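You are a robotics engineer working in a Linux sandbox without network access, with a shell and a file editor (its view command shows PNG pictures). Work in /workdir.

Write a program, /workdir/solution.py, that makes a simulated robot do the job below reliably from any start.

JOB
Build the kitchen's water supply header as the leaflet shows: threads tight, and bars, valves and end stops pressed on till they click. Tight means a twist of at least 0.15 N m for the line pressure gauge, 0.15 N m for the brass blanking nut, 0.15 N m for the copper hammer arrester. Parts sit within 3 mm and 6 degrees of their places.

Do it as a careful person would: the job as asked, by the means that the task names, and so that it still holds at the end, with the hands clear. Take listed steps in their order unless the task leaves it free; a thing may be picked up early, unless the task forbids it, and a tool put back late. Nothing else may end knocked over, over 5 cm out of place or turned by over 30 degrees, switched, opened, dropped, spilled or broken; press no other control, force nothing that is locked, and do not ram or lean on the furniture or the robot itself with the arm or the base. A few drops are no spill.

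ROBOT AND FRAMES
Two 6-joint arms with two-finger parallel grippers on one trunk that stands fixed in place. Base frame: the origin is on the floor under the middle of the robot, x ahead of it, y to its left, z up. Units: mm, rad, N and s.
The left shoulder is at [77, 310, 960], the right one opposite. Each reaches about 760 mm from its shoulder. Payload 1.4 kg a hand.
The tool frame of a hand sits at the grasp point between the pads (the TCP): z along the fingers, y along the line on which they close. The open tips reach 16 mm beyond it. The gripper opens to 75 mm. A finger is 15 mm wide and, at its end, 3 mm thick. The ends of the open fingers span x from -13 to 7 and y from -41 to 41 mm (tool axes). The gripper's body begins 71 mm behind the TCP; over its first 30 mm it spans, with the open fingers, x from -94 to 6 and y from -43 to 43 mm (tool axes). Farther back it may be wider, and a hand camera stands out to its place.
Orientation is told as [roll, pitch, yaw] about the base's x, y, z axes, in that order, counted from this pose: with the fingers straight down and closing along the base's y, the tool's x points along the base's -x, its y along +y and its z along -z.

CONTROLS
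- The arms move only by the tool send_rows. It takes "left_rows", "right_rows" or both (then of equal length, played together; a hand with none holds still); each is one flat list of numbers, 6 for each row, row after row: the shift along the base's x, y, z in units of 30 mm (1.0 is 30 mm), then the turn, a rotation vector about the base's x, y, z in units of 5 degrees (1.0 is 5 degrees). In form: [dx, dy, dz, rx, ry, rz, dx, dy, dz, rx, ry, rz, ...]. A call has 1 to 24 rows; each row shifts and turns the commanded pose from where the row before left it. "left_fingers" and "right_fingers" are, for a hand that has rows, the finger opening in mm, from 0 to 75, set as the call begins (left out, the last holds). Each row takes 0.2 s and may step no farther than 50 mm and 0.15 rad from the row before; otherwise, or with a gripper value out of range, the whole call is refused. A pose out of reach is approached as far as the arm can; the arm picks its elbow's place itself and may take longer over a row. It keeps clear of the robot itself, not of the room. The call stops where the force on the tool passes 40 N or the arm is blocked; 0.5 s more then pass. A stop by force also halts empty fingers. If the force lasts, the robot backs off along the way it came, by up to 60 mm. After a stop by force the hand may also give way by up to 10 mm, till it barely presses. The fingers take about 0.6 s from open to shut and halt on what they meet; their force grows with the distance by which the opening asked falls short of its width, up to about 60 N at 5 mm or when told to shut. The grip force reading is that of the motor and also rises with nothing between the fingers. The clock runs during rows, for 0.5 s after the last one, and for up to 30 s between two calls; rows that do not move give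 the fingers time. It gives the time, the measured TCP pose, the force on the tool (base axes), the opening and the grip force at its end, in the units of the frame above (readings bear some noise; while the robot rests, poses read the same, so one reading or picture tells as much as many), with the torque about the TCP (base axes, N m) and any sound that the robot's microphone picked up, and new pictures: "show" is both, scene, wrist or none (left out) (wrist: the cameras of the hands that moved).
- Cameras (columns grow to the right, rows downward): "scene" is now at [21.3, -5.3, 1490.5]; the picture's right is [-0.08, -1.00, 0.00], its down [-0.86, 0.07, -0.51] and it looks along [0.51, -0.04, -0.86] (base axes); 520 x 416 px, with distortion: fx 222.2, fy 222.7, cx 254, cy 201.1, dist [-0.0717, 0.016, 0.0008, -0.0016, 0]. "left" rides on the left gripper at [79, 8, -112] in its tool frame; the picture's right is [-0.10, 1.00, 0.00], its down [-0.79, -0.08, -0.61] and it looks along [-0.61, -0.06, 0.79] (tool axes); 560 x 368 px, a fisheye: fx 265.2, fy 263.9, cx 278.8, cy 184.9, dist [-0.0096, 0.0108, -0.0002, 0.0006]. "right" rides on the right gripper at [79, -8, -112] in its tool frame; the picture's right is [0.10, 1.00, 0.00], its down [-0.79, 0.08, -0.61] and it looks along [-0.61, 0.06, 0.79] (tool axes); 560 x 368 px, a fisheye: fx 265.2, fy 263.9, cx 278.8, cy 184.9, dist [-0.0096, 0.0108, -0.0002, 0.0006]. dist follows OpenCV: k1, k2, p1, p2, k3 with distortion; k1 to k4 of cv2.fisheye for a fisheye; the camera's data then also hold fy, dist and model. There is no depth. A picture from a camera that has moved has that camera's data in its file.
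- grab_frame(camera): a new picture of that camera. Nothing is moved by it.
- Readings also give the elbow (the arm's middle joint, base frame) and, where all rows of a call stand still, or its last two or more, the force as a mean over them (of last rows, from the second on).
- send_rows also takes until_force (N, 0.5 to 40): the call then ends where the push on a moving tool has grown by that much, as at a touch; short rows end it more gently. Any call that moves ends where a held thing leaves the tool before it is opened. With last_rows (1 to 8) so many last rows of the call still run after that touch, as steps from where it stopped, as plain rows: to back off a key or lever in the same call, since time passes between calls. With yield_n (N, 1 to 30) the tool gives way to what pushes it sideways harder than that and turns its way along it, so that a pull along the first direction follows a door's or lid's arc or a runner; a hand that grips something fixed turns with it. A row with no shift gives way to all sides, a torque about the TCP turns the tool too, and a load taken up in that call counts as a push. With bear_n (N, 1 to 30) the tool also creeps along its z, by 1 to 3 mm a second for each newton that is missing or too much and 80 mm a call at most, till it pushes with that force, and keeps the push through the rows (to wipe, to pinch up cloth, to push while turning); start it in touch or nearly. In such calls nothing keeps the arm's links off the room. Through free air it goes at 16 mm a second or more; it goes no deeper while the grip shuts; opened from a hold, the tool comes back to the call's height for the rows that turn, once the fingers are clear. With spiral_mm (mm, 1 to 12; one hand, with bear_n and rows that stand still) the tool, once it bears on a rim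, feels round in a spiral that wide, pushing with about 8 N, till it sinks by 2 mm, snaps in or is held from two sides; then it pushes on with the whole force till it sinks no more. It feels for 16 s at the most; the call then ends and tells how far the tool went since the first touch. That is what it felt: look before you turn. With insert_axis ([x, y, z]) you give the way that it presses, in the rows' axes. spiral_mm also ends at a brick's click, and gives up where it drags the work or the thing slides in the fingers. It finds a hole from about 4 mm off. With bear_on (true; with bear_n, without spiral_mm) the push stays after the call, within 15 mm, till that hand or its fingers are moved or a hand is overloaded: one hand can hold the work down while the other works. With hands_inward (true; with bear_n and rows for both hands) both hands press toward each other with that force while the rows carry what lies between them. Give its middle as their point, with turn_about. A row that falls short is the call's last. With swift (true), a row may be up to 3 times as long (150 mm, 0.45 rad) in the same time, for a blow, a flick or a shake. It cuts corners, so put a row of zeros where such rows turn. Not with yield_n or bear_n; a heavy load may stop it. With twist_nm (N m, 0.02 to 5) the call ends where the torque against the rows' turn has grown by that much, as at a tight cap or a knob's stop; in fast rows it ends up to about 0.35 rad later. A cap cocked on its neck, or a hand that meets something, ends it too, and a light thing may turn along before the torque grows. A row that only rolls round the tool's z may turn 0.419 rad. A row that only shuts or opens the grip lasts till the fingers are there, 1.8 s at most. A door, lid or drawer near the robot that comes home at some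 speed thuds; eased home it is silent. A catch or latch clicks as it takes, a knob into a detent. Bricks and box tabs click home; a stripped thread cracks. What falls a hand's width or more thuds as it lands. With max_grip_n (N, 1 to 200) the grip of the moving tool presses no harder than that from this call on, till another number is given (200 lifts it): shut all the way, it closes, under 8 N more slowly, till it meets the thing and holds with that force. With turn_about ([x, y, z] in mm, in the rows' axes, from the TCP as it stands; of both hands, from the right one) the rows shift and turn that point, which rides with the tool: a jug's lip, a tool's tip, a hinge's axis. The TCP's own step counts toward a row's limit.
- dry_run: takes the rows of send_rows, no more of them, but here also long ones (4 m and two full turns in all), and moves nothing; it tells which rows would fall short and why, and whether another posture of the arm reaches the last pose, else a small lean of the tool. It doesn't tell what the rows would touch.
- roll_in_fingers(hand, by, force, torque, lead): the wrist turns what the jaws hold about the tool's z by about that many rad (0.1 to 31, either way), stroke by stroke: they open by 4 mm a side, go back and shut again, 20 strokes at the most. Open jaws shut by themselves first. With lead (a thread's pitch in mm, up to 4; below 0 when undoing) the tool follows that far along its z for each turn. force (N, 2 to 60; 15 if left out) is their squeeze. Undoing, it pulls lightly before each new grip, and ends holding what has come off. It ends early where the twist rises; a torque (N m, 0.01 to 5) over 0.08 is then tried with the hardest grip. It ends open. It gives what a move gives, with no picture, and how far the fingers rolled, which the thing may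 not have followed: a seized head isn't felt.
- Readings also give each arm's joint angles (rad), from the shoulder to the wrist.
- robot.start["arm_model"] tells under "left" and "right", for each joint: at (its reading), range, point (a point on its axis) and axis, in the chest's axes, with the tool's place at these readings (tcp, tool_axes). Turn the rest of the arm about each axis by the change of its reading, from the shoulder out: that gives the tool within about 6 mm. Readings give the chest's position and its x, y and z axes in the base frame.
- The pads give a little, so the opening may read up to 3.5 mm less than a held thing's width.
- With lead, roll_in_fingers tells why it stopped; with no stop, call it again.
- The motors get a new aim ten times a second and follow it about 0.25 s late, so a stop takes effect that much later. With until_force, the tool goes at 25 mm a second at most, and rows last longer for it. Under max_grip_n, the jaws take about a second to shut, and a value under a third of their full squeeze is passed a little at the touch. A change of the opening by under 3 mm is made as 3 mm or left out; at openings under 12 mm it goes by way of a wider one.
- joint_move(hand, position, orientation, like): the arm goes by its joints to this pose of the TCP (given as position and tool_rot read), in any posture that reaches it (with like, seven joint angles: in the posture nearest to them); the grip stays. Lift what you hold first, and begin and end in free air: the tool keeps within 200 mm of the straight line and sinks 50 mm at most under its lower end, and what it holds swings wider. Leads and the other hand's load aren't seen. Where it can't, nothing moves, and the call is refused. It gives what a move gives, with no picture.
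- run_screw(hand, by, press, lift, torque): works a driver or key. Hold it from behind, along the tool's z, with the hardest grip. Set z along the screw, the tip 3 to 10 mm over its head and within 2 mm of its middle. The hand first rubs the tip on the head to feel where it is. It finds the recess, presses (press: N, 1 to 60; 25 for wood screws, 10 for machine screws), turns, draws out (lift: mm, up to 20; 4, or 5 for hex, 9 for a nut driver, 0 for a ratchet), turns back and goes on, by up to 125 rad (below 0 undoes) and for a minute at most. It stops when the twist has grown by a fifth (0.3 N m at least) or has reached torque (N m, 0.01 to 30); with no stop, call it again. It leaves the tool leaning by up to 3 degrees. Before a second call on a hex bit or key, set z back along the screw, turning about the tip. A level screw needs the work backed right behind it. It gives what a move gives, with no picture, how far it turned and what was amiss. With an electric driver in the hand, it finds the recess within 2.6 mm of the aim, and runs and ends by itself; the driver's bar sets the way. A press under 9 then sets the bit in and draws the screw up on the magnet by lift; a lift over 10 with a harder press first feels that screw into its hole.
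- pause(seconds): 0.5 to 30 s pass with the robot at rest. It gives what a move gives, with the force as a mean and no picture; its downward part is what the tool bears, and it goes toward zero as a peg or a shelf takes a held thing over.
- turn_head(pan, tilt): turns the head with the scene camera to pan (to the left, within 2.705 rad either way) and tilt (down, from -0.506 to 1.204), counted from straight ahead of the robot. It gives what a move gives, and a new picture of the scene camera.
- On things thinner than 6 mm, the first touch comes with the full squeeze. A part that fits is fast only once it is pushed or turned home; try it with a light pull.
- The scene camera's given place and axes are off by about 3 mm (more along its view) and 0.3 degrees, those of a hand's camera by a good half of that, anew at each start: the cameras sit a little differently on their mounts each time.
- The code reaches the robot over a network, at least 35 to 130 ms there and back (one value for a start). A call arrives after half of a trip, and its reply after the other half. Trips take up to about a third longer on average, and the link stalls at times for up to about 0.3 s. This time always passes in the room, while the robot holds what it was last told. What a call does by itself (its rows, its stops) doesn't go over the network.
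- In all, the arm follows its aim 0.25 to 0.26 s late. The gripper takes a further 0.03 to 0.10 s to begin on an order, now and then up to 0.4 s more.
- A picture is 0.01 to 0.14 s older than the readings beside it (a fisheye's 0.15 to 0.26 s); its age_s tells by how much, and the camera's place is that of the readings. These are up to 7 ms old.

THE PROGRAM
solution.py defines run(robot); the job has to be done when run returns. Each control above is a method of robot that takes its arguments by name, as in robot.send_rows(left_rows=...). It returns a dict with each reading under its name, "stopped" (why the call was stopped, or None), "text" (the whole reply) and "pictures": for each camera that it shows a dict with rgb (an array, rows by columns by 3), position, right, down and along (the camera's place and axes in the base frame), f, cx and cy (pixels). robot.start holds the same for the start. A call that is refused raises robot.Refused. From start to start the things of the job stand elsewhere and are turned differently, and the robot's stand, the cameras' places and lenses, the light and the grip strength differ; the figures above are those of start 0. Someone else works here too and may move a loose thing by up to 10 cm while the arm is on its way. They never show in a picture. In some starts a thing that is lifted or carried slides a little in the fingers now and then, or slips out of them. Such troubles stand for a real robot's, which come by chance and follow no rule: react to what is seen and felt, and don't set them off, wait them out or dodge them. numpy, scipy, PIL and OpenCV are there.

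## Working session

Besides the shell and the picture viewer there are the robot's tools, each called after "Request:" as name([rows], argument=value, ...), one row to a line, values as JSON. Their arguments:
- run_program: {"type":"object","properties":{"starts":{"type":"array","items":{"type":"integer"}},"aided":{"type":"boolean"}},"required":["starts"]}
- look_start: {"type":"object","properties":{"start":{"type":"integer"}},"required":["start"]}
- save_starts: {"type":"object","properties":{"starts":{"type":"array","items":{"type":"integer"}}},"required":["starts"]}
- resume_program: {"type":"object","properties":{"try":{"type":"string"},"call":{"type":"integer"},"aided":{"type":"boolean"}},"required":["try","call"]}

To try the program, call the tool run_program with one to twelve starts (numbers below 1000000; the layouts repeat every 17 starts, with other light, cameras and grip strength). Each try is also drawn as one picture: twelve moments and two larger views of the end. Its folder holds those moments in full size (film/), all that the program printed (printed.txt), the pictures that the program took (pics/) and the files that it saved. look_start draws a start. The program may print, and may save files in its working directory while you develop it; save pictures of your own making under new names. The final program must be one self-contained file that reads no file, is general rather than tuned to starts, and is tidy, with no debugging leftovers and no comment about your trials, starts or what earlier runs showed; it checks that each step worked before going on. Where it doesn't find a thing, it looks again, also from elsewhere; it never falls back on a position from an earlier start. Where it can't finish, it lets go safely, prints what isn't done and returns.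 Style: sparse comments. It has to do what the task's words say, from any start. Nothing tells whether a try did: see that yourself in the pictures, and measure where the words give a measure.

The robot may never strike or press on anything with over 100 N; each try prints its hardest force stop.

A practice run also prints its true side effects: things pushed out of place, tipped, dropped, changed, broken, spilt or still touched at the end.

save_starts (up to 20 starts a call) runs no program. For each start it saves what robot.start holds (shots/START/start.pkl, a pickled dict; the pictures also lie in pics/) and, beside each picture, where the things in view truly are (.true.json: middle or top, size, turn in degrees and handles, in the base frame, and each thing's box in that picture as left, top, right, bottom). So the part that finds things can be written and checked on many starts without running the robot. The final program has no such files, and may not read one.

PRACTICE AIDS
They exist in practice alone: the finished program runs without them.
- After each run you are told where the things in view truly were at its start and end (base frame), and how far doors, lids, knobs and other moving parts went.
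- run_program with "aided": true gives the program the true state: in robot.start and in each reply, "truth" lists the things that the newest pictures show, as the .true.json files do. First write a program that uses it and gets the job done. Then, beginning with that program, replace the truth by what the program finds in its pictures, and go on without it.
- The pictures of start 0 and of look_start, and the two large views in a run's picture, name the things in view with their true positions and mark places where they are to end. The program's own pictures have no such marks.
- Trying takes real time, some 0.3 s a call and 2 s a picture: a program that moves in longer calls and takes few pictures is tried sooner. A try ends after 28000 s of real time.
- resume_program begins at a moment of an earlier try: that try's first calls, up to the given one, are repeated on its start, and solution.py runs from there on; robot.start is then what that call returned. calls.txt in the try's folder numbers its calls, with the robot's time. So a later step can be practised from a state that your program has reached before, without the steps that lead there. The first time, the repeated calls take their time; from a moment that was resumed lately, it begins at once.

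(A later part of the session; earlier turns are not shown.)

```bash
cd /workdir; cat src/c_world.py
```

```text
# ---------------------------------------------------------------- seeing

def spd_inverse(M):
    scale = 1 / np.sqrt(np.diag(M))
    scale = scale[:, None] * scale[None]
    return np.linalg.inv(M * scale) * scale


def spread(mm, degrees):
    return np.diag(np.r_[np.broadcast_to(mm, 3), np.broadcast_to(degrees, 3) * DEG] ** 2)


def sample(image, uv):
    flat = uv.reshape(-1, uv.shape[-2], 2).astype(np.float32)
    out = cv2.remap(image, flat, None, cv2.INTER_LINEAR, borderMode=cv2.BORDER_REPLICATE)
    return out.reshape(uv.shape[:-1] + (-1,))


class Angles:
    """Six uncertain joint angles."""

    def __init__(self, value=np.zeros(6)):
        self.value = value

    def move(self, step):
        self.value = self.value + step


class Frame:
    """An uncertain pose."""

    def __init__(self, T):
        self.value = T

    def move(self, step):
        self.value = nudged(self.value, step)


class Stance:
    """An arm at rest: its readings, and how the true joints differ from them."""

    def __init__(self, arm, q, gap, slack):
        self.arm, self.q, self.gap, self.slack = arm, q, gap, slack
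        self.known = None

    def carry(self, frame):
        """Pose of a frame that rides on the tool, and its slopes against each unknown."""
        q = self.q + self.arm.offsets.value + self.slack.value
        if self.known is None or (self.known[0] != q).any():
            self.known = (q, *self.arm.chain.forward(q))
        _, tool, J, _ = self.known
        base = self.arm.base.value
        tool = base @ shifted(tool, -self.arm.chain.points[0])
        T = tool @ frame.value
        J = lever(T[:3, 3] - tool[:3, 3]) @ both(base[:3, :3]) @ J
        return T, [(self.arm.offsets, J), (self.slack, J), (frame, both(tool[:3, :3])),
                   (self.arm.base, lever(T[:3, 3] - base[:3, 3]))]

    def tool(self):
        return self.carry(Frame(np.eye(4)))[0]


class Thing:
    def __init__(self, kind, colour, shape, frame=None, holder=None):
        self.kind, self.colour, self.shape, self.frame, self.holder = kind, colour, shape, frame, holder
        self.name = f"{colour} {kind}".strip()

    @property
    def T(self):
        return self.holder.stance.carry(self.frame)[0] if self.holder else self.frame.value

    @property
    def p(self):
        return self.T[:3, 3]


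class Shot:
    def __init__(self, picture, mount, arm, stances):
        self.lens, self.mount, self.arm, self.stances = Lens(picture), mount, arm, stances
        self.rgb = np.ascontiguousarray(np.asarray(picture["rgb"], np.uint8)[..., :3])
        self.blurs = {}

    def camera(self):
        if self.arm:
            return self.stances[self.arm].carry(self.mount)
        return self.mount.value, [(self.mount, np.eye(6))]

    def relative(self, frame, holder):
        """Pose of a frame as the camera sees it, and its slopes against each unknown."""
        C, camera_slopes = self.camera()
        T, slopes = self.stances[holder].carry(frame) if holder else (frame.value, [(frame, np.eye(6))])
        turn = both(C[:3, :3].T)
        back = -turn @ lever(T[:3, 3] - C[:3, 3])
        return inverse(C) @ T, [(u, turn @ J) for u, J in slopes] + [(u, back @ J) for u, J in camera_slopes]

    def tints(self, uv, blur):
        if blur not in self.blurs:
            smooth = cv2.GaussianBlur(colour_features(self.rgb), (0, 0), blur)
            self.blurs[blur] = np.clip(smooth * 48 + 128.5, 0, 255).astype(np.uint8)
        return (sample(self.blurs[blur], uv).astype(np.float32) - 128) / 48

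    def shows(self, uv, margin=4):
        size = np.array(self.rgb.shape[1::-1])
        inside = ((uv > margin) & (uv < size - 1 - margin)).all(-1)
        return inside & (norm(uv - size / 2, axis=-1) < 0.51 * size[0]) if self.lens.fisheye else inside


class Outline:
    """The edges of a thing that a shot should show, with the paints on their two sides."""

    def __init__(self, shot, thing, scenery, reach=1.5):
        self.shot, self.thing = shot, thing
        self.T, self.slopes = shot.relative(thing.frame, thing.holder)
        points, along = thing.shape.outline(inverse(self.T)[:3, 3])
        X = apply(self.T, points)
        uv = shot.lens.project(X)
        keep = shot.shows(uv) & (X[:, 2] > 5)
        X, uv, along = X[keep], uv[keep], along[keep] @ self.T[:3, :3].T
        optics = shot.lens.slopes(X)
        along = np.einsum("nij,nj->ni", optics, along)
        normal = unit(along) @ np.array([[0, 1], [-1, 0]])
        rays = np.vstack([unit(X), shot.lens.rays(np.vstack([uv - reach * normal, uv + reach * normal]))])
        own, paint = self.cast(thing.shape, self.T, rays)
        depth, clear = own.copy(), np.ones(len(rays), bool)
        far = np.tile(norm(X, axis=1), 3)
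        toward = unit(apply(self.T, thing.shape.middle))
        cone = np.arccos(np.clip(rays @ toward, -1, 1)).max(initial=0)
        for other, shape, T in scenery:
            middle = apply(T, shape.middle)
            if other is thing or (norm(middle) > shape.reach and
                                  angle_between(middle, toward) > cone + np.arcsin(shape.reach / norm(middle))):
                continue
            t, colour = self.cast(shape, T, rays)
            paint, depth = np.where(t < depth, colour, paint), np.minimum(t, depth)
            clear &= t > far - 2.5
        paint = np.where(paint < 0, PAINT["bench"], paint).reshape(3, -1)
        mine = (np.isfinite(own) & (own <= depth)).reshape(3, -1)
        free = (own > far - 1.2).reshape(3, -1)[0] & (mine[1] | mine[2])
        telling = (paint[1] != paint[2]) | METAL[paint[1]]
        keep = free & telling & clear.reshape(3, -1).all(0) & (norm(along, axis=1) * far[:len(X)] > 0.15 * shot.lens.f[0])
        cells = np.c_[np.floor(uv / 2), np.floor(wrap(np.arctan2(*normal.T), np.pi) / 0.8)]
        first = np.flatnonzero(keep)[np.unique(cells[keep], axis=0, return_index=True)[1]]
        self.X, self.uv, self.normal, self.paints = X[first], uv[first], normal[first], paint[1:, first]
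        self.outward = (mine[1] * 1.0 - mine[2])[first]
        self.contrast = TINTS[self.paints[1]] - TINTS[self.paints[0]]
        self.shiny = METAL[self.paints].any(0)
        self.optics = np.concatenate([optics[first], cross((self.X - self.T[:3, 3])[:, None], optics[first])], 2)
        self.J = np.einsum("ni,nij->nj", self.normal, self.optics)

    @staticmethod
    def cast(shape, T, rays):
        return shape.cast(inverse(T)[:3, 3], rays @ T[:3, :3])

    def agreement(self, step):
        """How well colour steps across the edges match the expected ones, from 0 to 1."""
        want, size = norm(self.contrast, axis=1) + 1e-6, norm(step, axis=-1) + 1e-6
        along = (step * self.contrast).sum(-1) / want
        match = np.clip(2.5 * along / (want + 0.15), 0, 1) * np.clip(2 * along / size - 0.6, 0, 1)
        return np.maximum(match, np.where(self.shiny, 0.45, 0.08) * np.clip(size / 0.3, 0, 1))

    def scores(self, twists, width):
        pick = self.uv + np.einsum("nij,kj->kni", self.optics, twists)
        after, before = (self.shot.tints(pick + k * width * self.normal, 0.45 * width) for k in (1, -1))
        return self.agreement(after - before).sum(1)

    def find_edges(self, span):
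        offsets = np.arange(-span - 2, span + 2.01, 0.5)
        line = self.uv + offsets[:, None, None] * self.normal
        aside = self.normal[:, ::-1] * [1, -1]
        rgb = sum(sample(self.shot.rgb, line + k * aside).astype(np.float32) for k in (-1, 0, 1)) / 3
        rgb = cv2.GaussianBlur(rgb, (1, 5), sigmaX=0, sigmaY=1.0)
        sharp, tint = norm(rgb[2:] - rgb[:-2], axis=2), colour_features(rgb)
        before, here, after = sharp[2:-4], sharp[3:-3], sharp[4:-2]
        weight = self.agreement(tint[7:-1] - tint[1:-7]) * (here > before) * (here >= after) * np.clip(here / 6, 0, 1)
        weight *= np.sqrt(here / (cv2.dilate(here, np.ones((9, 1), np.uint8)) + 1e-6))
        place = offsets[4:-4, None] + 0.25 * (before - after) / np.minimum(before - 2 * here + after, -1e-6)
        best = np.argsort(-weight, axis=0)[:3]
        self.found, self.weight = np.take_along_axis(place, best, 0), np.take_along_axis(weight, best, 0)

    def pull(self, twist, doubt):
        """Normal equations for the thing's pose, from the edges found near the outline after this twist."""
        variance = 0.3 ** 2 + doubt
        off = self.found - self.J @ twist
        likely = self.weight * np.exp(-0.5 * off ** 2 / (variance + 0.35 ** 2))
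        share = likely / (likely.sum(0) + 0.12)
        self.held = share.sum(0)
        off = (share * off).sum(0) / (self.held + 1e-9)
        w = self.held / variance
        # Blur widens a whole outline and shading shifts it; such errors don't average out along it.
        A = np.c_[self.J, 0.2 * self.outward, 0.12 * self.normal, off]
        M = A.T @ (A * w[:, None])
        M = M - M[:, 6:9] @ np.linalg.solve(M[6:9, 6:9] + np.eye(3), M[6:9])
        return M[:6, :6], M[:6, 9]


class Sighting:
    def __init__(self, outline, twist):
        self.shot, self.thing = outline.shot, outline.thing
        self.frame, self.holder = self.thing.frame, self.thing.holder
        self.T = nudged(outline.T, twist)
        self.H, self.g = outline.pull(twist, 0)
        self.count, self.held = len(outline.uv), outline.held.sum()


def quality(sightings):
    return sum(s.held for s in sightings) / (sum(s.count for s in sightings) + 4)


class World:
    """A joint estimate of the arms' errors, the cameras' mounts and the poses of all things."""

    def __init__(self):
        self.unknowns, self.things, self.sightings = [], [], []
        self.info, self.away, self.covariance = np.zeros((0, 0)), np.zeros(0), None
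        self.random = np.random.default_rng(0)

    def rows(self, unknowns):
        return np.concatenate([6 * self.unknowns.index(u) + np.arange(6) for u in unknowns])

    def add(self, unknown, noise, links=()):
        """Takes in an unknown that is a sum of linked ones and of this noise."""
        self.unknowns.append(unknown)
        self.info, self.away = np.pad(self.info, (0, 6)), np.pad(self.away, (0, 6))
        rows = self.rows([unknown] + [u for u, _ in links])
        A = np.hstack([np.eye(6)] + [-M for _, M in links])
        np.add.at(self.info, np.ix_(rows, rows), A.T @ spd_inverse(noise) @ A)
        self.away[-6:] = -A @ self.away[rows]
        self.covariance = None
        return unknown

    def normal_equations(self):
        H, g = self.info.copy(), -self.info @ self.away
        for s in self.sightings:
            T, slopes = s.shot.relative(s.frame, s.holder)
            rows, G = self.rows([u for u, _ in slopes]), np.hstack([J for _, J in slopes])
            np.add.at(H, np.ix_(rows, rows), G.T @ s.H @ G)
            np.add.at(g, rows, G.T @ (s.g - s.H @ difference(T, s.T)))
        return H, g

    def relax(self, rounds=2):
        for _ in range(rounds):
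            H, g = self.normal_equations()
            self.covariance = spd_inverse(H)
            step = self.covariance @ g
            self.away = self.away + step
            for unknown, part in zip(self.unknowns, step.reshape(-1, 6)):
                unknown.move(part)

    def doubt(self, unknowns):
        if self.covariance is None:
            self.covariance = spd_inverse(self.normal_equations()[0])
        rows = self.rows(unknowns)
        return self.covariance[np.ix_(rows, rows)]

    def settle(self, needed):
        """Folds the sightings into the estimate and forgets the unknowns that are no longer needed."""
        needed = [u for u in self.unknowns if u in needed]
        self.covariance = self.doubt(needed)
        self.unknowns, self.sightings = needed, []
        self.info, self.away = spd_inverse(self.covariance), np.zeros(6 * len(needed))

    def scenery(self, shot, also=()):
        to_camera = inverse(shot.camera()[0])
        items = [(t, t.shape, shot.relative(t.frame, t.holder)[0]) for t in dict.fromkeys([*self.things, *also])]
        return items + [(None, stance.arm.cover(stance.gap), to_camera @ stance.tool()) for stance in shot.stances.values()]

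    def outlines(self, shots, things, reach=1.5, least=5):
        found = []
        for shot in shots:
            scenery = self.scenery(shot, things)
            for thing, shape, T in scenery:
                middle = apply(T, shape.middle)
                if thing in things and (norm(middle) < 2 * shape.reach or middle[2] > 0 and shot.shows(
                        shot.lens.project(middle), -shot.lens.f[0] * shape.reach / norm(middle))):
                    outline = Outline(shot, thing, scenery, reach)
                    if len(outline.uv) >= least:
                        found.append(outline)
        return found

    @staticmethod
    def gains(outline, unknowns):
        G = np.zeros((6, len(unknowns), 6))
        for u, J in outline.slopes:
            G[:, unknowns.index(u)] += J
        return G.reshape(6, -1)

    def match(self, shots, things, widths=(), rounds=2):
        """Fits the things' outlines to the shots, after a search at these blurs. Leaves the estimate as it was."""
        unknowns = list(dict.fromkeys(u for s in shots for t in things for u, _ in s.relative(t.frame, t.holder)[1]))
        values = [u.value for u in unknowns]
        covariance = self.doubt(unknowns)
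        info, moved, sightings = spd_inverse(covariance), np.zeros(len(covariance)), []

        def advance(step):
            moved[:] += step
            for u, part in zip(unknowns, step.reshape(-1, 6)):
                u.move(part)

        for width in widths:
            outlines = self.outlines(shots, things, min(width, 2.0))
            if outlines:
                step, covariance = self.search(outlines, unknowns, covariance, info, moved, width)
                advance(step)
        for turn in range(rounds):
            outlines = self.outlines(shots, things)
            gains = [self.gains(o, unknowns) for o in outlines]
            doubts = [np.minimum(np.einsum("ni,ij,nj->n", o.J, G @ covariance @ G.T, o.J), 9 / 9 ** turn)
                      for o, G in zip(outlines, gains)]
            for o, doubt in zip(outlines, doubts):
                o.find_edges(np.clip(np.ceil(2.5 * np.sqrt(doubt.max())), 3, 7))
            step = np.zeros(len(moved))
            for cooling in (1, 1, 0.4, 0.15, 0.05, 0, 0)[3 * (turn > 0):]:
                H, g = info.copy(), -info @ (moved + step)
                for o, G, doubt in zip(outlines, gains, doubts):
                    own_H, own_g = o.pull(G @ step, cooling * doubt)
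                    H, g = H + G.T @ own_H @ G, g + G.T @ own_g
                step += spd_inverse(H) @ g
            sightings = [Sighting(o, G @ step) for o, G in zip(outlines, gains)]
            advance(step)
        for u, value in zip(unknowns, values):
            u.value = value
        return sightings

    def search(self, outlines, unknowns, covariance, info, moved, width):
        """Tries many poses within the doubt, and narrows it around the best."""
        gains = [self.gains(o, unknowns) for o in outlines]
        root = np.linalg.cholesky(covariance)
        seen = sum(root.T @ G.T @ o.J.T @ o.J @ G @ root for o, G in zip(outlines, gains))
        count = sum(len(o.uv) for o in outlines)
        sizes, ways = np.linalg.eigh(seen / count)
        sizes, ways = np.sqrt(np.maximum(sizes, 1e-9)) / width, root @ ways
        wide = sizes > 0.25
        best, scale = np.zeros(wide.sum()), np.ones(wide.sum())
        for tries in (int(np.clip(60 * np.prod(1 + 2 * sizes[wide]), 100, 4000)), 200) if wide.any() else ():
            z = best + self.random.normal(size=(tries, len(best))) * scale * (np.arange(tries) > 0)[:, None]
            steps = z @ ways[:, wide].T
            score = sum(o.scores(steps @ G.T, width) for o, G in zip(outlines, gains)) / count
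            score -= 0.004 * np.einsum("ki,ki->k", (moved + steps) @ info, moved + steps)
            best, scale = z[score.argmax()], np.minimum(1, 0.5 / sizes[wide])
        narrow = ways * np.minimum(1, 0.7 / sizes)
        return ways[:, wide] @ best, narrow @ narrow.T

    def accept(self, sightings):
        self.sightings += sightings
        self.relax()
```

```bash
cd /workdir; cat src/d_arm.py
```

```text
# ---------------------------------------------------------------- moving

class Trouble(Exception):
    pass


class Stopped(Trouble):
    """The robot ended a move early."""


def blend(A, B, count):
    step = difference(B, A)
    return [nudged(A, step * (i + 1) / count) for i in range(count)]


def subdivide(poses, mm, degrees):
    path = []
    for A, B in zip(poses, poses[1:]):
        step = difference(B, A)
        path += blend(A, B, int(max(norm(step[:3]) / mm, norm(step[3:]) / DEG / degrees)) + 1)
    return path


def hand_points(gap, sign):
    """Points on the skin of a hand; those of the fingers come first."""
    points = []
    for z, back in ((16, -4), (10, -9), (3, -15), (-5, -23), (-15, -33), (-27, -45), (-40, -64), (-52, -84), (-68, -90)):
        for x, y in itertools.product(np.linspace(7, back, 3 if z > -20 else 4), (0, 3 + 0.25 * (16 - z))):
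            points += [[x, gap / 2 + y, z], [x, -gap / 2 - y, z]]
    points += itertools.product((6, -27, -60, -94), (-45, -22, 0, 22, 45), (-71, -101))
    points += itertools.product((-5, -85), (-30, 0, 30), (-140, -180))
    points += [[x, 8 * sign, -128] for x in (15, 30, 45, 60)]
    points += [[84, 8 * sign, -118] + 18 * unit(way) for way in itertools.product((-1, 0, 1), repeat=3) if any(way)]
    return np.array(points, float)


FINGER_POINTS = 124
WEIGHTS = dict(bar=3.3, nut=0.5, gauge=0.8, arrester=1.0, valve=0.4, pipe=0.1, stop=0.3)


class Relief:
    """How high things stand over each spot of the bench."""

    CELL, CORNER, SIZE = 2.0, np.array([200.0, -780.0]), (330, 780)
    ROOMS = (0, 2, 4, 6, 10, 16, 24)

    def __init__(self, solids, bench, back):
        x = self.CORNER[0] + self.CELL * np.arange(self.SIZE[0])
        heights = np.repeat((bench + 4 * np.maximum(x - back, 0))[:, None], self.SIZE[1], 1).astype(np.float32)
        for corners in sorted(solids, key=lambda c: c[:, 2].max()):
            cells = np.round((corners[:, :2] - self.CORNER)[:, ::-1] / self.CELL).astype(np.int32)
            cv2.fillConvexPoly(heights, cv2.convexHull(cells), float(corners[:, 2].max()))
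        discs = [cv2.getStructuringElement(cv2.MORPH_ELLIPSE, (room + 1, room + 1)) for room in self.ROOMS]
        self.layers = np.stack([cv2.dilate(heights, disc) for disc in discs], -1)

    def over(self, points):
        cells = np.clip(np.round((points[..., :2] - self.CORNER) / self.CELL), 0, np.array(self.SIZE) - 1).astype(int)
        return self.layers[cells[..., 0], cells[..., 1]]

    def clearance(self, T, points):
        """The room around points that ride on each of these poses; it only grows on the way up."""
        X = points @ np.swapaxes(T[..., :3, :3], -1, -2) + T[..., None, :3, 3]
        return np.minimum(X[..., 2:].astype(np.float32) - self.over(X), np.float32(self.ROOMS)).max(-1).min(-1)


class Arm:
    PLAY = np.array([0.11, 0, 0, 0, 0.05, 0]) * DEG
    SAG = np.array([0, 0.045, 0.07, 0.15, 0.15, 0]) * DEG
    STIFFNESS = np.array([80, 80, 80, 10, 10, 10])
    FRICTION = np.array([0.13, 0.08, 0.14, 0.21, 0.21, 0.16]) * DEG
    SLACK = np.diag((np.array([0.06, 0.04, 0.04, 0.08, 0.06, 0.1]) * DEG) ** 2)

    def __init__(self, rig, side):
        start, world = rig.robot.start, rig.world
        self.rig, self.side, self.sign = rig, side, 1 if side == "left" else -1
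        self.chain, self.home = Chain(start, side), tool_pose((280, self.sign * 465, 965), 0, 5 * DEG)
        self.given_mount = inverse(self.chain.start_tool) @ camera_pose(start["pictures"][side])
        self.offsets = world.add(Angles(), np.diag((np.array([1, 1, 1, 3, 2, 3]) * DEG) ** 2))
        self.base = world.add(Frame(pose(self.chain.points[0])), spread([6, 5, 3], [0.4, 0.7, 0.3]))
        self.mount = world.add(Frame(self.given_mount), spread(2, 0.2))
        self.q, self.read, self.aim = self.chain.start_q, self.chain.start_tool, self.chain.start_tool
        self.gap, self.play, self.travel = start[side + "_finger_gap"], np.zeros(6), 0.0
        self.force, self.torque, self.unsure = np.zeros(3), np.zeros(3), 0.5
        self.last = Stance(self, self.bent(self.q), self.gap, world.add(Angles(), self.SLACK))
        self.covers, self.load, self.lead, self.wrench, self.contact = {}, None, np.zeros(6), np.zeros(6), PINCH

    def cover(self, gap):
        return self.covers.get(round(gap)) or self.covers.setdefault(round(gap), hand_shape(round(gap)))

    def bent(self, q):
        strain = self.chain.solve(self.aim) - q
        strain -= np.clip(strain, -0.4 * DEG, 0.4 * DEG)
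        return q + self.play + self.SAG * (self.chain.gravity(q) - self.STIFFNESS * strain)

    def pass_through(self, q):
        self.play = np.clip(self.play - (q - self.q), -self.PLAY, self.PLAY)
        self.travel += abs(q - self.q).max()
        self.q = q

    def note(self, read):
        self.read = read
        self.pass_through(self.chain.solve(read))

    @property
    def stance(self):
        if self.travel > 0.002 or abs(self.gap - self.last.gap) > 1:
            kept = 0.9 * np.exp(-self.travel / 0.3)
            slack = self.rig.world.add(Angles(kept * self.last.slack.value), (1 - kept ** 2) * self.SLACK,
                                       [(self.last.slack, kept * np.eye(6))])
            self.last, self.travel = Stance(self, self.bent(self.q), self.gap, slack), 0.0
        elif self.travel:
            self.last, self.travel = Stance(self, self.bent(self.q), self.gap, self.last.slack), 0.0
        return self.last

    @property
    def T(self):
        return self.stance.tool()

    def true_joints(self, T):
        return self.chain.solve(pose(self.chain.points[0]) @ inverse(self.base.value) @ T)

    def true_pose(self, q):
        return self.base.value @ shifted(self.chain.forward(q)[0], -self.chain.points[0])

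    def ease(self, T):
        """How far, in degrees, the joints stay from their limits and the elbow from being straight."""
        q = self.true_joints(T)
        low = np.maximum(self.chain.low + np.maximum(self.offsets.value, 0), [-9, -9, 0.45, -9, -9, -9])
        high = self.chain.high + np.minimum(self.offsets.value, 0)
        return (np.minimum(q - low, high - q) * [1, 1, 0.5, 1, 1, 1]).min(-1) / DEG

    def torques(self, J, T, wrench):
        """What the motors add to carry the load and to put out a force and twist at the point of contact."""
        W = lever(T[:3, :3] @ self.contact).T @ (wrench * [1, 1, 1, 1000, 1000, 1000])
        if self.load:
            middle = apply(self.load.frame.value, self.load.shape.middle)
            W = W + lever(T[:3, :3] @ middle)[2] * WEIGHTS[self.load.kind]
        return J.T @ W / 1000

    def orders(self, path, wrenches):
        """For each true pose: the readings there, the orders that hold it, and the width of friction's band."""
        slack = 0.9 * self.stance.slack.value
        start = previous = self.true_joints(self.T)
        play, rows = self.play, []
        for T, wrench in zip(path, wrenches):
            if self.ease(T) < -2:
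                raise Trouble(f"the {self.side} arm can't reach {np.round(T[:3, 3])}")
            q = self.true_joints(T)
            gravity, motor = self.chain.gravity(q), self.torques(self.chain.forward(q)[1], T, wrench)
            play = np.clip(play - (q - previous), -self.PLAY, self.PLAY)
            read = q - self.offsets.value - self.SAG * (gravity - motor) - play - slack * np.exp(-abs(q - start).max() / 0.3)
            rows.append((read, read + motor / self.STIFFNESS, self.FRICTION + 0.04 * abs(gravity - motor) * DEG * [0, 1, 0.5, 1, 0, 0]))
            previous = q
        return np.swapaxes(rows, 0, 1)

    def send(self, joints, rest=0, fingers=None, **options):
        """Plays these orders for the joints, one a row."""
        aims = [self.aim]
        for q in joints:
            aims += subdivide([aims[-1], self.chain.forward(q)[0]], 49, 8.5)
        steps = [difference(B, A) for A, B in zip(aims, aims[1:])] + [np.zeros(6)] * rest
        if fingers is not None:
            options[self.side + "_fingers"] = float(np.clip(fingers, 0, 75))
        for first in range(0, len(steps), 24):
            rows = np.array(steps[first:first + 24]) / np.r_[[30] * 3, [5 * DEG] * 3]
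            self.aim = aims[min(first + 24, len(aims) - 1)]
            reply = self.rig.call("send_rows", **{self.side + "_rows": rows.ravel().tolist()}, **options)
            if reply["stopped"]:
                self.aim, self.unsure, self.wrench = self.read, 5.0, np.zeros(6)
                raise Stopped(reply["stopped"])

    def play_path(self, path, wrenches=None, free=False, **options):
        """Takes the tool through these true poses, one a row. In free air, the miss corrects later orders."""
        wrenches = np.zeros((len(path), 6)) if wrenches is None else wrenches
        reads, holds, bands = self.orders(path, wrenches)
        lead, joints = self.lead, []
        for read, before, hold, band in zip(reads, [self.q, *reads], holds, bands):
            lead = np.clip(lead + (read - before) / (0.1 * DEG), -1, 1)
            joints.append(hold + lead * band)
        self.unsure = min(self.unsure + 0.05 + abs(reads[-1] - self.q).max(), max(self.unsure, 0.7))
        for q in reads[:-1]:
            self.pass_through(q)
        self.lead, self.wrench = lead, wrenches[-1]
        self.send(joints, **options)
        if free:
            self.unsure /= 1 + self.unsure
            self.aim = self.chain.forward(self.chain.solve(self.aim) - self.unsure * (reads[-1] - self.q))[0]

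    def follow(self, poses, mm=40, degrees=7, **options):
        self.play_path(subdivide([self.T, *poses], mm, degrees), **options)

    def skin(self, gap=None):
        points = hand_points(self.gap if gap is None else gap, self.sign)
        return np.vstack([points, apply(self.load.frame.value, self.load.shape.skin)]) if self.load else points

    def swing(self, A, B, relief, skin):
        """A path by the joints that passes over everything."""
        a, b = self.true_joints(A), self.true_joints(B)
        needed = min(15, relief.clearance(np.array([A, B]), skin).min() - 2)
        for rise in np.array([0, 3, 6, 10, 15, 22, 30]) * DEG:
            corners = [a, a - rise * np.eye(6)[1], b - rise * np.eye(6)[1], b]
            path = np.array([self.true_pose(q) for p, r in zip(corners, corners[1:])
                             for q in np.linspace(p, r, int(abs(r - p).max() / DEG) + 2)[1:]])
            if relief.clearance(path, skin).min() >= needed:
                return path
        raise Trouble(f"the {self.side} arm finds no free way")

    def rise(self, T, relief, skin):
        """How far straight above this pose the tool is clear of what stands around."""
        heights = np.arange(0, 121, 6.0)
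        poses = np.array([shifted(T, EZ * h) for h in heights])
        high = apply(T, skin)[:, 2].min() + heights > BENCH_HEIGHT + 60
        enough = high & (relief.clearance(poses, skin) >= 16) | (self.ease(pose(EZ * 6) @ poses) < 0) | (heights == heights[-1])
        return heights[enough.argmax()]

    def go(self, goal, relief, fingers=None):
        """Goes straight up, swings over, and comes straight down on the goal."""
        skin = self.skin(self.gap if fingers is None else fingers)
        up, down = self.rise(self.T, relief, self.skin()), self.rise(goal, relief, skin)
        A, B = shifted(self.T, EZ * up), shifted(goal, EZ * down)
        mm, degrees = (28, 6) if self.load else (42, 7.5)
        if up:
            self.follow([A], mm=12)
        path, last = [], A
        way = self.swing(A, B, relief, skin)
        for T, following in zip(way, way[1:]):
            step = difference(following, last)
            if norm(step[:3]) > mm or norm(step[3:]) > degrees * DEG:
                path.append(last := T)
        path += [B] + ([B] + subdivide([B, goal], 12, degrees) if down else [])
        self.play_path(path, free=True, fingers=fingers, rest=1)

    def creep(self, T, mm=0.8, tries=4, point=np.zeros(3)):
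        """Works against the joints' friction till a point on the tool is where this pose puts it."""
        for attempt in range(tries + 1):
            miss = (apply(T, point) - apply(self.T, point)) * [1, 1, 0.4]
            if norm(miss) < mm * (1 + 0.15 * attempt) and norm(difference(T, self.T)[3:]) < 1.2 * DEG:
                return True
            if attempt < tries:
                self.lead = np.zeros(6)
                self.play_path([T], free=True)
        return False

    def push(self, T, wrench, rows=4, **options):
        wrenches = np.linspace(self.wrench, np.r_[wrench, 0, 0, 0][:6], rows + 1)[1:]
        self.play_path([T] * rows, wrenches, **options)

    def set_fingers(self, gap, **options):
        self.send([], 1, gap, **options)


class Rig:
    def __init__(self, robot):
        self.robot, self.world, self.clicks = robot, World(), 0
        self.arms = self.left, self.right = Arm(self, "left"), Arm(self, "right")

    def call(self, name, **arguments):
        reply = getattr(self.robot, name)(**arguments)
        sounds = " ".join(line for line in reply["text"].splitlines() if line.startswith("heard"))
        self.clicks += sounds.count("snap") + sounds.count("click")
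        for arm in self.arms:
            if arm.side + "_position" in reply:
                turn = Rotation.from_euler("xyz", reply[arm.side + "_tool_rot"]).as_matrix()
                arm.note(pose(reply[arm.side + "_position"], turn @ FINGERS_DOWN))
                arm.gap = reply[arm.side + "_finger_gap"]
                arm.force, arm.torque = (np.array(reply[arm.side + k]) for k in ("_wrist_force", "_ft_torque"))
        return reply

    def shoot(self, arm):
        picture = self.call("grab_frame", camera=arm.side)["pictures"][arm.side]
        arm.note(camera_pose(picture) @ inverse(arm.given_mount))
        return Shot(picture, arm.mount, arm, {a: a.stance for a in self.arms})

    def overview(self, pan=0.0, tilt=0.95):
        picture = self.call("turn_head", pan=pan, tilt=tilt)["pictures"]["scene"]
        mount = self.world.add(Frame(camera_pose(picture)), spread(3, 0.3))
        return Shot(picture, mount, None, {a: a.stance for a in self.arms})

    def settle(self, shots=()):
        needed = [t.frame for t in self.world.things]
        for arm in self.arms:
            needed += [arm.offsets, arm.base, arm.mount, arm.last.slack]
        for shot in shots:
            needed += [shot.mount] + [stance.slack for stance in shot.stances.values()]
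        self.world.settle(needed)

    def relief(self, without=()):
        things = [t for t in self.world.things if not t.holder and t not in without]
        board = self.world.things[0]
        return Relief([apply(t.T, part) for t in things for part in t.shape.parts], board.p[2] - 18, board.p[0] + 112)

    def rehome(self, thing, holder, noise):
        """Lets a thing ride on a hand from now on, or stay where it is."""
        T, slopes = thing.holder.stance.carry(thing.frame) if thing.holder else (thing.T, [(thing.frame, np.eye(6))])
        frame = Frame(T)
        if holder:
            frame.value = inverse(holder.T) @ T
            back = both(holder.T[:3, :3].T)
            slopes += [(u, -J) for u, J in holder.stance.carry(frame)[1] if u is not frame]
            slopes, noise = [(u, back @ J) for u, J in slopes], back @ noise @ back.T
        if thing.holder:
            thing.holder.load = None
        thing.frame, thing.holder = self.world.add(frame, noise, slopes), holder
        if holder:
            holder.load = thing
```

```bash
cd /workdir; cat src/e_plan.py src/f_work.py
```

```text
# ---------------------------------------------------------------- choosing grasps

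PINCH, SHALLOW_PINCH = np.array([-1, 0, 8.0]), np.array([1, 0, 11.5])
YAWS = np.arange(36) * 10 * DEG
SPINS = np.array([upright(0, yaw) for yaw in YAWS])
TURNED = (np.arange(36)[:, None] + np.arange(36)) % 36
WIDTHS = dict(bar=15.4, nut=27, gauge=49.2, arrester=24.6, valve=26, pipe=15.4, stop=24.6)
HEIGHTS = dict(nut=(14, 17, 20), gauge=(39, 43), arrester=(45, 60, 75), valve=(40, 46, 52), pipe=(52, 60, 68), stop=(16, 20))
LYING_HEIGHTS = dict(nut=(11.5, 14, 17), gauge=(39, 43), arrester=(45, 60), valve=(29, 40, 46, 56), pipe=(37, 52, 60), stop=(13, 16, 20))
THREADED = ("nut", "gauge", "arrester")


def stands(T):
    return T[2, 2] > 0.95


def end_over_end(thing, T):
    return T @ pose(EZ * 2 * thing.shape.middle[2], rot(EX * np.pi))


def span(thing, grasp):
    """How wide a thing is between the pads: across it, or from end to end."""
    return 2 * thing.shape.middle[2] if abs(grasp[2, 1]) > 0.8 else WIDTHS[thing.kind]


def pinch_points(thing, standing):
    """Where the pads may take a thing, and what speaks against each place."""
    if thing.kind == "bar":
        return [((PORTS[i], 0, 41), 0) for i in (1, 2) if FITTINGS[thing.colour][i] == "valve"]
    if standing:
        return [((0, 0, z), 0.25 * i * i) for i, z in enumerate(HEIGHTS[thing.kind])]
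    return [((0, 0, z), float(z > 2 * thing.shape.middle[2] - 5)) for z in LYING_HEIGHTS[thing.kind]]


def over_stroke(costs, steps):
    """The worst cost on a clockwise stroke of so many yaw steps."""
    return costs[..., (np.arange(36)[:, None] - np.arange(steps + 1)) % 36].max(-1)


def best(costs):
    return np.unravel_index(costs.argmin(), costs.shape)


class Grasps:
    """The ways to hold a thing, each at all yaws around it, with a cost for each."""

    def __init__(self, thing, standing):
        tilts = np.arange(0, 76, 5) if standing else np.arange(-180, 180, 7.5)
        pinches = [(PINCH, 0)] + [(SHALLOW_PINCH, 1)] * (not standing or thing.kind in ("nut", "stop"))
        ways = [(pose(point) @ SPINS @ tool_pose(0, 0, tilt * DEG) @ pose(-pinch), cost + more)
                for point, cost in pinch_points(thing, standing) for pinch, more in pinches for tilt in tilts]
        if not standing and thing.kind in ("valve", "stop", "nut"):
            ways += [(pose(EZ * thing.shape.middle[2]) @ SPINS @ pose(-EY * pinch[2] * way, rot(EX * way * np.pi / 2) @ FINGERS_DOWN), 1 + more)
                     for way in (1, -1) for pinch, more in pinches]
        self.poses = np.array([poses for poses, _ in ways])
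        self.widths = np.array([span(thing, G) for G in self.poses[:, 0]])
        hands = {width: [hand_shape(width + spare) for spare in (5, 16)] for width in set(self.widths)}
        room = np.array([np.min([hand.distance((thing.shape.skin - G[:, None, :3, 3]) @ G[:, :3, :3]) for hand in hands[width]], (0, 2))
                         for G, width in zip(self.poses, self.widths)])
        self.base = np.where(room > 0.3, np.array([cost for _, cost in ways])[:, None], np.inf)

    def around(self, arm, T, relief):
        """What speaks against each grasp of a thing at this pose, from the reach and the room there."""
        tools = T @ self.poses
        tilt, lean = np.arccos(np.clip(-tools[..., 2, 2], -1, 1)), abs(tools[..., 2, 1])
        ease, room, able = np.zeros(tilt.shape), np.zeros(tilt.shape), (tilt < 76 * DEG) & (lean < 0.45)
        ease[able] = np.minimum(arm.ease(tools[able]), arm.ease(pose(EZ * 35) @ tools[able]) + 2)
        for width in set(self.widths):
            able = (ease > 1) & (self.widths == width)[:, None]
            room[able] = relief.clearance(tools[able], hand_points(width + 7, arm.sign))
        with np.errstate(divide="ignore"):
            return (5 / np.maximum(ease - 1, 0)) ** 2 + (4 / np.maximum(room, 0)) ** 2 + 0.2 * tilt ** 2 + 8 * lean ** 2


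class Leg:
    """One trip of a thing in one hand; it ends at the thing's place or at a rest on the way."""

    def __init__(self, cost, arm, grasp, end, final):
        self.cost, self.arm, self.grasp, self.end, self.final = cost, arm, grasp, end, final


def rests(thing, spots, lying):
    """Poses in which a thing can be left for a new grasp, each with a cost for every spin about its axis."""
    spins = np.where((abs(np.sin(YAWS)) < 0.97) & (thing.kind == "bar"), np.inf, 0)
    found = [(upright(spot), spins) for spot in spots]
    if lying and thing.kind not in ("bar", "gauge"):
        for spot, yaw in itertools.product(spots[::max(1, len(spots) // 2)], YAWS[::3]):
            T = pose(spot + EZ * WIDTHS[thing.kind] / 2, rot(EZ * yaw) @ rot(EY * np.pi / 2)) @ pose(-EZ * thing.shape.middle[2])
            rolls = (abs((T @ SPINS)[:, 2, 0] + 0.1) > 0.2) & (thing.kind == "valve")
            found.append((T, np.where(rolls, np.inf, 1 + np.sin(yaw) ** 2)))
    return found


def first_leg(arms, thing, grasps, goal, relief, spots, toll):
    """The first trip on the cheapest way to the goal, with up to two rests that each cost a toll."""
    def costs(T):
        return np.array([grasps.around(arm, T, relief) for arm in arms], np.float32)

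    taking, stations = grasps.base + costs(thing.T), []
    spins = np.where((YAWS > 0) & (thing.kind in ("bar", "valve")), np.inf, 0)
    ends = [(goal, over_stroke(costs(goal), 3 * (thing.kind in THREADED)), spins)]
    for count in range(3):
        onward = np.min([(table[..., TURNED] + left[:, None]).min(-2) for _, table, left in ends], 0)
        if count == 2 or (taking + onward).min() < 1 + toll * (count + 1):
            break
        stations = stations or [(T, costs(T), extra) for T, extra in rests(thing, spots, not stands(thing.T))]
        leaving = (grasps.base + onward)[..., None, :]
        ends[1:] = [(T, table, toll + extra + (table[..., TURNED] + leaving).min((0, 1, 3))) for T, table, extra in stations]
    a, n, i = best(taking + onward)
    end, spin = best(np.array([table[a, n, TURNED[i]] + left for _, table, left in ends]))
    return Leg((taking + onward).min(), arms[a], grasps.poses[n, i], ends[end][0] @ SPINS[spin], end == 0)
# ---------------------------------------------------------------- handling

# How far over its seat a part first meets its mate, and below what height it has surely slipped in.
MATES = dict(bar=(21, 17), valve=(18, 14.8), pipe=(21, 17), stop=(18.6, 13.5),
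             nut=(11.4, 9.9), gauge=(11.4, 9.9), arrester=(11.4, 9.9))
PITCH = 1.5


class Lost(Trouble):
    """A thing isn't where it was thought to be."""

    def __init__(self, thing, how):
        super().__init__(f"the {thing.name} {how}")
        self.thing = thing


def orbit(T, centre, angle, step=8):
    count = int(abs(angle) / DEG / step) + 1
    return [upright(centre, a) @ pose(-centre) @ T for a in np.linspace(0, angle, count + 1)[1:]]


def downward(forces):
    return -np.outer(forces, np.eye(6)[2])


def offsets(thing, seat):
    """Where a part's foot, or both ends of a bar, lie from the seat."""
    points = np.outer((-120, 120) if thing.kind == "bar" else 0, EX)
    return apply(inverse(seat) @ thing.T, points) - points


def mated(thing, seat):
    off = offsets(thing, seat)
    return stands(thing.T) and norm(off[:, :2], axis=1).max() < 4 and off[:, 2].max() < MATES[thing.kind][1]


def is_tight(twists):
    """Whether these twists beyond the free run, in N m, end well over what is asked."""
    return any(len(twists) >= count and twists[-count:].mean() > least for count, least in ((1, 0.35), (2, 0.26), (4, 0.19)))


def resting_doubts(thing):
    if stands(thing.T) and thing.kind != "bar":
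        return [([1, 1, 0.2], [0.3, 0.3, 2]), ([4, 4, 1], [1, 1, 15])]
    return [([1, 1, 0.3], 0.3 if thing.kind == "bar" else 2), ([4, 4, 2], 2 if thing.kind == "bar" else 8)]


class Hands(Rig):
    def __init__(self, robot):
        super().__init__(robot)
        self.known_grasps, self.taken_from = {}, None

    def go_home(self, arm):
        if norm(arm.T[:3, 3] - arm.home[:3, 3]) > 30:
            arm.go(arm.home, self.relief())

    def clear_for(self, arm):
        self.go_home(self.left if arm is self.right else self.right)

    def look(self, arm, thing, doubts):
        """Takes a picture and learns from it. Tells if it shows this thing, within one of these doubts about its pose."""
        shot, world, found = self.shoot(arm), self.world, []
        for mm, degrees in doubts:
            frame = thing.frame
            self.rehome(thing, thing.holder, spread(mm, degrees))
            found = world.match([shot], [thing], (6, 3, 1.5) if np.max(mm) > 3 else (3, 1.5))
            if quality(found) > 0.45:
                world.accept(found)
                break
            thing.frame = frame
        near = [t for t in world.things if t is not thing and norm(t.p - arm.T[:3, 3]) < 200 + t.shape.reach]
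        world.accept([s for s in world.match([shot], near) if s.held > 0.4 * s.count])
        self.settle()
        self.shown(shot, thing, quality(found), mm)
        return quality(found) > 0.45

    def spots(self, thing, relief):
        """Free spots on the bench in front of the board."""
        spots = apply(self.world.things[0].T, [[x, y, -18] for x in (-150, -190) for y in range(-120, 121, 40)])
        around = RING * ([25, 165, 0] if thing.kind == "bar" else 16)
        return [s for s in spots if relief.over(s + around)[:, -1].max() < s[2] + 2]

    def grasps(self, thing):
        key = thing.name, stands(thing.T)
        if key not in self.known_grasps:
            self.known_grasps[key] = Grasps(thing, key[1])
        return self.known_grasps[key]

    def plan(self, thing, goal, toll=2):
        relief, frame = self.relief([thing]), thing.frame
        ends = [frame.value]
        if thing.kind == "valve" and thing.T[2, 2] < 0.7:
            ends.append(end_over_end(thing, thing.T))
        legs = [first_leg(self.arms, Thing(thing.kind, thing.colour, thing.shape, Frame(T)), self.grasps(thing),
                          goal, relief, self.spots(thing, relief), toll) for T in ends]
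        choice = np.argmin([leg.cost for leg in legs])
        if choice:
            shift = lever(ends[1][:3, 3] - thing.p)
            thing.frame = self.world.add(Frame(ends[1]), spread(0.1, 0.1), [(frame, shift)])
        return legs[choice]

    def opening(self, arm, thing, poses):
        """The finger gap that leaves the most room around a thing."""
        relief, width = self.relief([thing]), span(thing, inverse(thing.T) @ poses[0])
        spares = np.array([7, 10, 14, 18, 24, 30][:6 if stands(thing.T) else 4])
        fingers = [hand_points(width + spare, arm.sign)[:FINGER_POINTS] for spare in spares]
        room = np.minimum(spares / 2, [relief.clearance(np.array(poses), points).min() + 2 for points in fingers])
        return min(75, width + spares[np.argmax(room + spares / 100)])

    def reach(self, arm, thing, grasp, gap):
        """Brings the open fingers around a thing, if a look from above it finds it in place."""
        self.clear_for(arm)
        relief, tool = self.relief(), thing.T @ grasp
        above = max(25, arm.rise(tool, relief, arm.skin(gap)))
        arm.go(shifted(tool, EZ * above), relief, gap)
        if not self.look(arm, thing, resting_doubts(thing)):
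            raise Lost(thing, "isn't where it was")
        if stands(thing.T) and thing.kind not in ("bar", "valve"):
            grasp = upright(0, heading((inverse(thing.T) @ tool)[:3, 1]) - heading(grasp[:3, 1])) @ grasp
        aside = (thing.T @ grasp)[:3, 3] - tool[:3, 3]
        tool = thing.T @ grasp
        arm.follow([shifted(tool, EZ * above)] * int(norm(aside) > 3) + [tool], mm=12, rest=1, free=True)
        arm.creep(tool, 1.4, point=PINCH)

    def take(self, arm, thing, grasp):
        self.reach(arm, thing, grasp, self.opening(arm, thing, [thing.T @ grasp]))
        arm.set_fingers(0)
        self.taken_from = thing.T
        self.rehome(thing, arm, spread(1, 1.5))
        self.check_grip(arm)

    def check_grip(self, arm):
        thing = arm.load
        if arm.gap < min(WIDTHS[thing.kind], span(thing, inverse(thing.frame.value))) - 7:
            self.rehome(thing, None, spread(1, 1))
            raise Lost(thing, "isn't in the fingers")

    def check_load(self, arm):
        self.check_grip(arm)
        if not self.look(arm, arm.load, [(1, 2), ([4, 1, 4], [2, 8, 4]), ([7, 2, 7], [4, 20, 10])]):
            raise Trouble(f"the {arm.load.name} can't be made out in the fingers")

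    def release(self, arm, T):
        """Takes the force off the held thing, lets go of it and rises clear."""
        thing = arm.load
        arm.push(T, [0, 0, -WEIGHTS[thing.kind]], 2 + int(abs(arm.wrench[2]) / 5))
        gap = self.opening(arm, thing, [T])
        self.rehome(thing, None, spread(0.7, 1))
        arm.wrench = np.zeros(6)
        arm.set_fingers(gap)
        self.withdraw(arm, T)

    def withdraw(self, arm, T):
        arm.follow([shifted(T, EZ * max(25, arm.rise(T, self.relief(), arm.skin())))], mm=12, rest=1, free=True)

    @staticmethod
    def holding(arm, T, height=0.0, aside=0.0):
        """The tool's pose that puts the held thing at this pose, or over it."""
        return shifted(T, EZ * height + aside) @ inverse(arm.load.frame.value)

    def leeway(self, arm, tools):
        """The lesser of the joints' ease and of the room around the hand, at each of these poses."""
        return np.minimum(arm.ease(tools), self.relief().clearance(tools, hand_points(arm.gap + 7, arm.sign)))

    def set_down(self, arm, T):
        thing = arm.load
        arm.go(self.holding(arm, T, 14), self.relief())
        self.check_load(arm)
        arm.follow([self.holding(arm, T, 4)], mm=4, free=True)
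        arm.play_path([self.holding(arm, T, h) for h in (2, 0, -1, -1)], downward([0, 0, 1, 2]))
        self.release(arm, self.holding(arm, T))
        thing.frame.value = shifted(T, (apply(thing.T, thing.shape.middle) - apply(T, thing.shape.middle)) * [1, 1, 0])
        if not self.look(arm, thing, [([1.5, 1.5, 0.5], [0.3, 0.3, 3])] + resting_doubts(thing)[1:]):
            raise Lost(thing, "didn't stay where it was put")

    def put_away(self, arm):
        """Sets the held thing down wherever the present grip allows."""
        thing = arm.load
        choices = rests(thing, self.spots(thing, self.relief()), lying=True)
        choices.append((self.taken_from, np.where(YAWS > 0, np.inf, 20)))
        poses = np.array([T @ SPINS for T, _ in choices]).reshape(-1, 4, 4)
        tools = poses @ inverse(thing.frame.value)
        costs = np.ravel([extra for _, extra in choices]) + 30 / np.maximum(self.leeway(arm, tools), 0.01) + tools[:, 2, 2]
        self.set_down(arm, poses[costs.argmin()])

    def lower(self, arm, place):
        """Brings the held thing down on its mate, trying around the aim till it slips in."""
        thing = arm.load
        lip, miss = MATES[thing.kind][0], np.zeros(3)
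        arm.go(self.holding(arm, place(), lip + 11), self.relief())
        for attempt in range(14):
            if attempt % 2 == 0:
                self.check_load(arm)
            if self.leeway(arm, self.holding(arm, place(), 3)) < 0:
                raise Trouble(f"the {thing.name} sits badly in the fingers")
            aside = RING[7 * attempt % 20] * np.clip(0.25 * (attempt - 2), 0, 1.8) - np.clip(0.5 * miss, -0.7, 0.7)
            T = self.holding(arm, place(), lip, aside)
            arm.follow([shifted(T, EZ * 4)], mm=4, free=True)
            arm.creep(shifted(T, EZ * 4), point=thing.frame.value[:3, 3])
            depths, forces = np.array([-1.5, 1, 1, 1, 1, 1]), np.array([0, 0, 1, 2.5, 4, 4])
            if thing.kind == "bar":
                depths, forces = depths + forces / 2, 2 * forces
            arm.play_path([shifted(T, -EZ * depth) for depth in depths], downward(forces), rest=1)
            if thing.kind in THREADED or thing.kind == "bar" or mated(thing, place()):
                self.check_load(arm)
            self.trace("lower", thing, attempt, difference(thing.T, place()))
            if mated(thing, place()):
                return
            miss = (thing.p - place()[:3, 3]) * [1, 1, 0]
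            arm.push(T, [0, 0, 0], 2)
            arm.follow([shifted(T, EZ * 11)], mm=5, free=True)
        raise Trouble(f"the {thing.name} doesn't go in")

    def press(self, arm, place, clicks):
        """Pushes the held thing home, harder and harder till it clicks; a pipe only has to reach its stop."""
        thing = arm.load
        for force in (4, 9, 14, 19, 24, 28, 32):
            T = self.holding(arm, place())
            path = blend(arm.T, T, 4) if force == 4 else [T] * 3
            arm.play_path(path, downward(np.linspace(-arm.wrench[2], force, len(path) + 1)[1:]), rest=1)
            height = offsets(thing, place())[:, 2].max()
            self.trace("press", thing, force, arm.force, difference(thing.T, place()))
            if self.clicks > clicks or thing.kind == "pipe" and force > 4 and height < 2:
                break
        self.release(arm, T)

    def catch_thread(self, arm, place):
        """Gives the held part a first turn while bearing on it."""
        height = offsets(arm.load, place())[0, 2]
        path = np.array(orbit(self.holding(arm, place(), height), place()[:3, 3], -60 * DEG, 6))
        path = path[:max(2, np.cumprod(self.leeway(arm, path) > 1.5).sum())]
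        arm.play_path(path, downward([4] * len(path)))
        self.check_load(arm)
        self.release(arm, path[-1])

    def best_stroke(self, thing, seat):
        grasps, relief, choices = self.grasps(thing), self.relief([thing]), []
        for arm in self.arms:
            costs = grasps.base + np.maximum(*(grasps.around(arm, upright(p), relief) for p in (thing.p, seat[:3, 3])))
            for steps in (3, 4, 6, 9, 12):
                stroke = over_stroke(costs, steps)
                choices.append((stroke.min() + 20 / steps, arm, grasps.poses[best(stroke)], YAWS[steps]))
        return min(choices, key=lambda choice: choice[0])[1:]

    def stroke(self, arm, start, centre, angle, free_twist):
        """Grips and turns clockwise. Once the free twist is given, it goes in short pieces and ends where the twist grows."""
        path, twists = orbit(start, centre, -angle, 8 if free_twist is None else 4), []
        pieces = [[start] * 3 + path] if free_twist is None else [[start] * 3] + [path[i:i + 3] for i in range(0, len(path), 3)]
        for piece in pieces:
            arm.play_path(piece, downward([3] * len(piece)), fingers=0)
            twists.append(arm.torque[2] + cross(arm.T[:3, 3] - centre, arm.force)[2] / 1000)
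            self.trace("turn", arm, difference(arm.T, piece[-1]), arm.torque[2] * 10, twists[-1] * 10, arm.force, arm.gap)
            if free_twist is not None and is_tight(np.array(twists[1:]) - free_twist):
                break
        return piece[-1], twists[free_twist is not None:]

    def screw(self, thing, place):
        """Turns a part that has caught its thread, stroke by stroke, till it is tight."""
        arm, grasp, angle = self.best_stroke(thing, place())
        height = offsets(thing, place())[0, 2]
        start = pose(place()[:3, 3] + EZ * height) @ grasp
        gap = self.opening(arm, thing, orbit(start, place()[:3, 3], -angle))
        self.trace("stroke", thing, arm.side, apply(grasp, PINCH), angle / DEG, gap)
        self.reach(arm, thing, inverse(thing.T) @ start, gap)
        free, lowest, idle = [0.07], np.inf, 0
        for count in itertools.count(1):
            centre = place()[:3, 3]
            start = pose(centre + EZ * max(height, 0)) @ grasp
            arm.creep(start, 3, point=PINCH)
            end, twists = self.stroke(arm, start, centre, angle, np.median(free) if height < 1 else None)
            tight = is_tight(np.array(twists) - np.median(free))
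            turned = wrap(heading(start[:3, 1]) - heading(end[:3, 1]))
            arm.play_path([end] * 3 + orbit(end, centre, turned), fingers=gap, rest=1, free=True)
            height, idle = height - PITCH * turned / (2 * np.pi), idle + turned
            thing.frame.value = upright([*thing.p[:2], centre[2] + height], heading(thing.T[:3, 0]) - turned)
            if tight or count % 4 == 0 or height < 1.5:
                if not self.look(arm, thing, [([0.3, 0.3, 1], [1, 1, 15]), (2, [3, 3, 20])]) or not mated(thing, place()):
                    raise Lost(thing, "has left its thread")
                height = offsets(thing, place())[0, 2]
                if height < lowest - 0.5:
                    lowest, idle = height, 0
            self.trace("screw", thing, count, height, int(tight), idle / DEG, np.median(free) * 10)
            if height > 0.5:
                free += twists
            if tight and height < 1.2:
                return self.withdraw(arm, start)
            if idle > 3.2 * np.pi:
                raise Trouble(f"the {thing.name} doesn't get tight")
```

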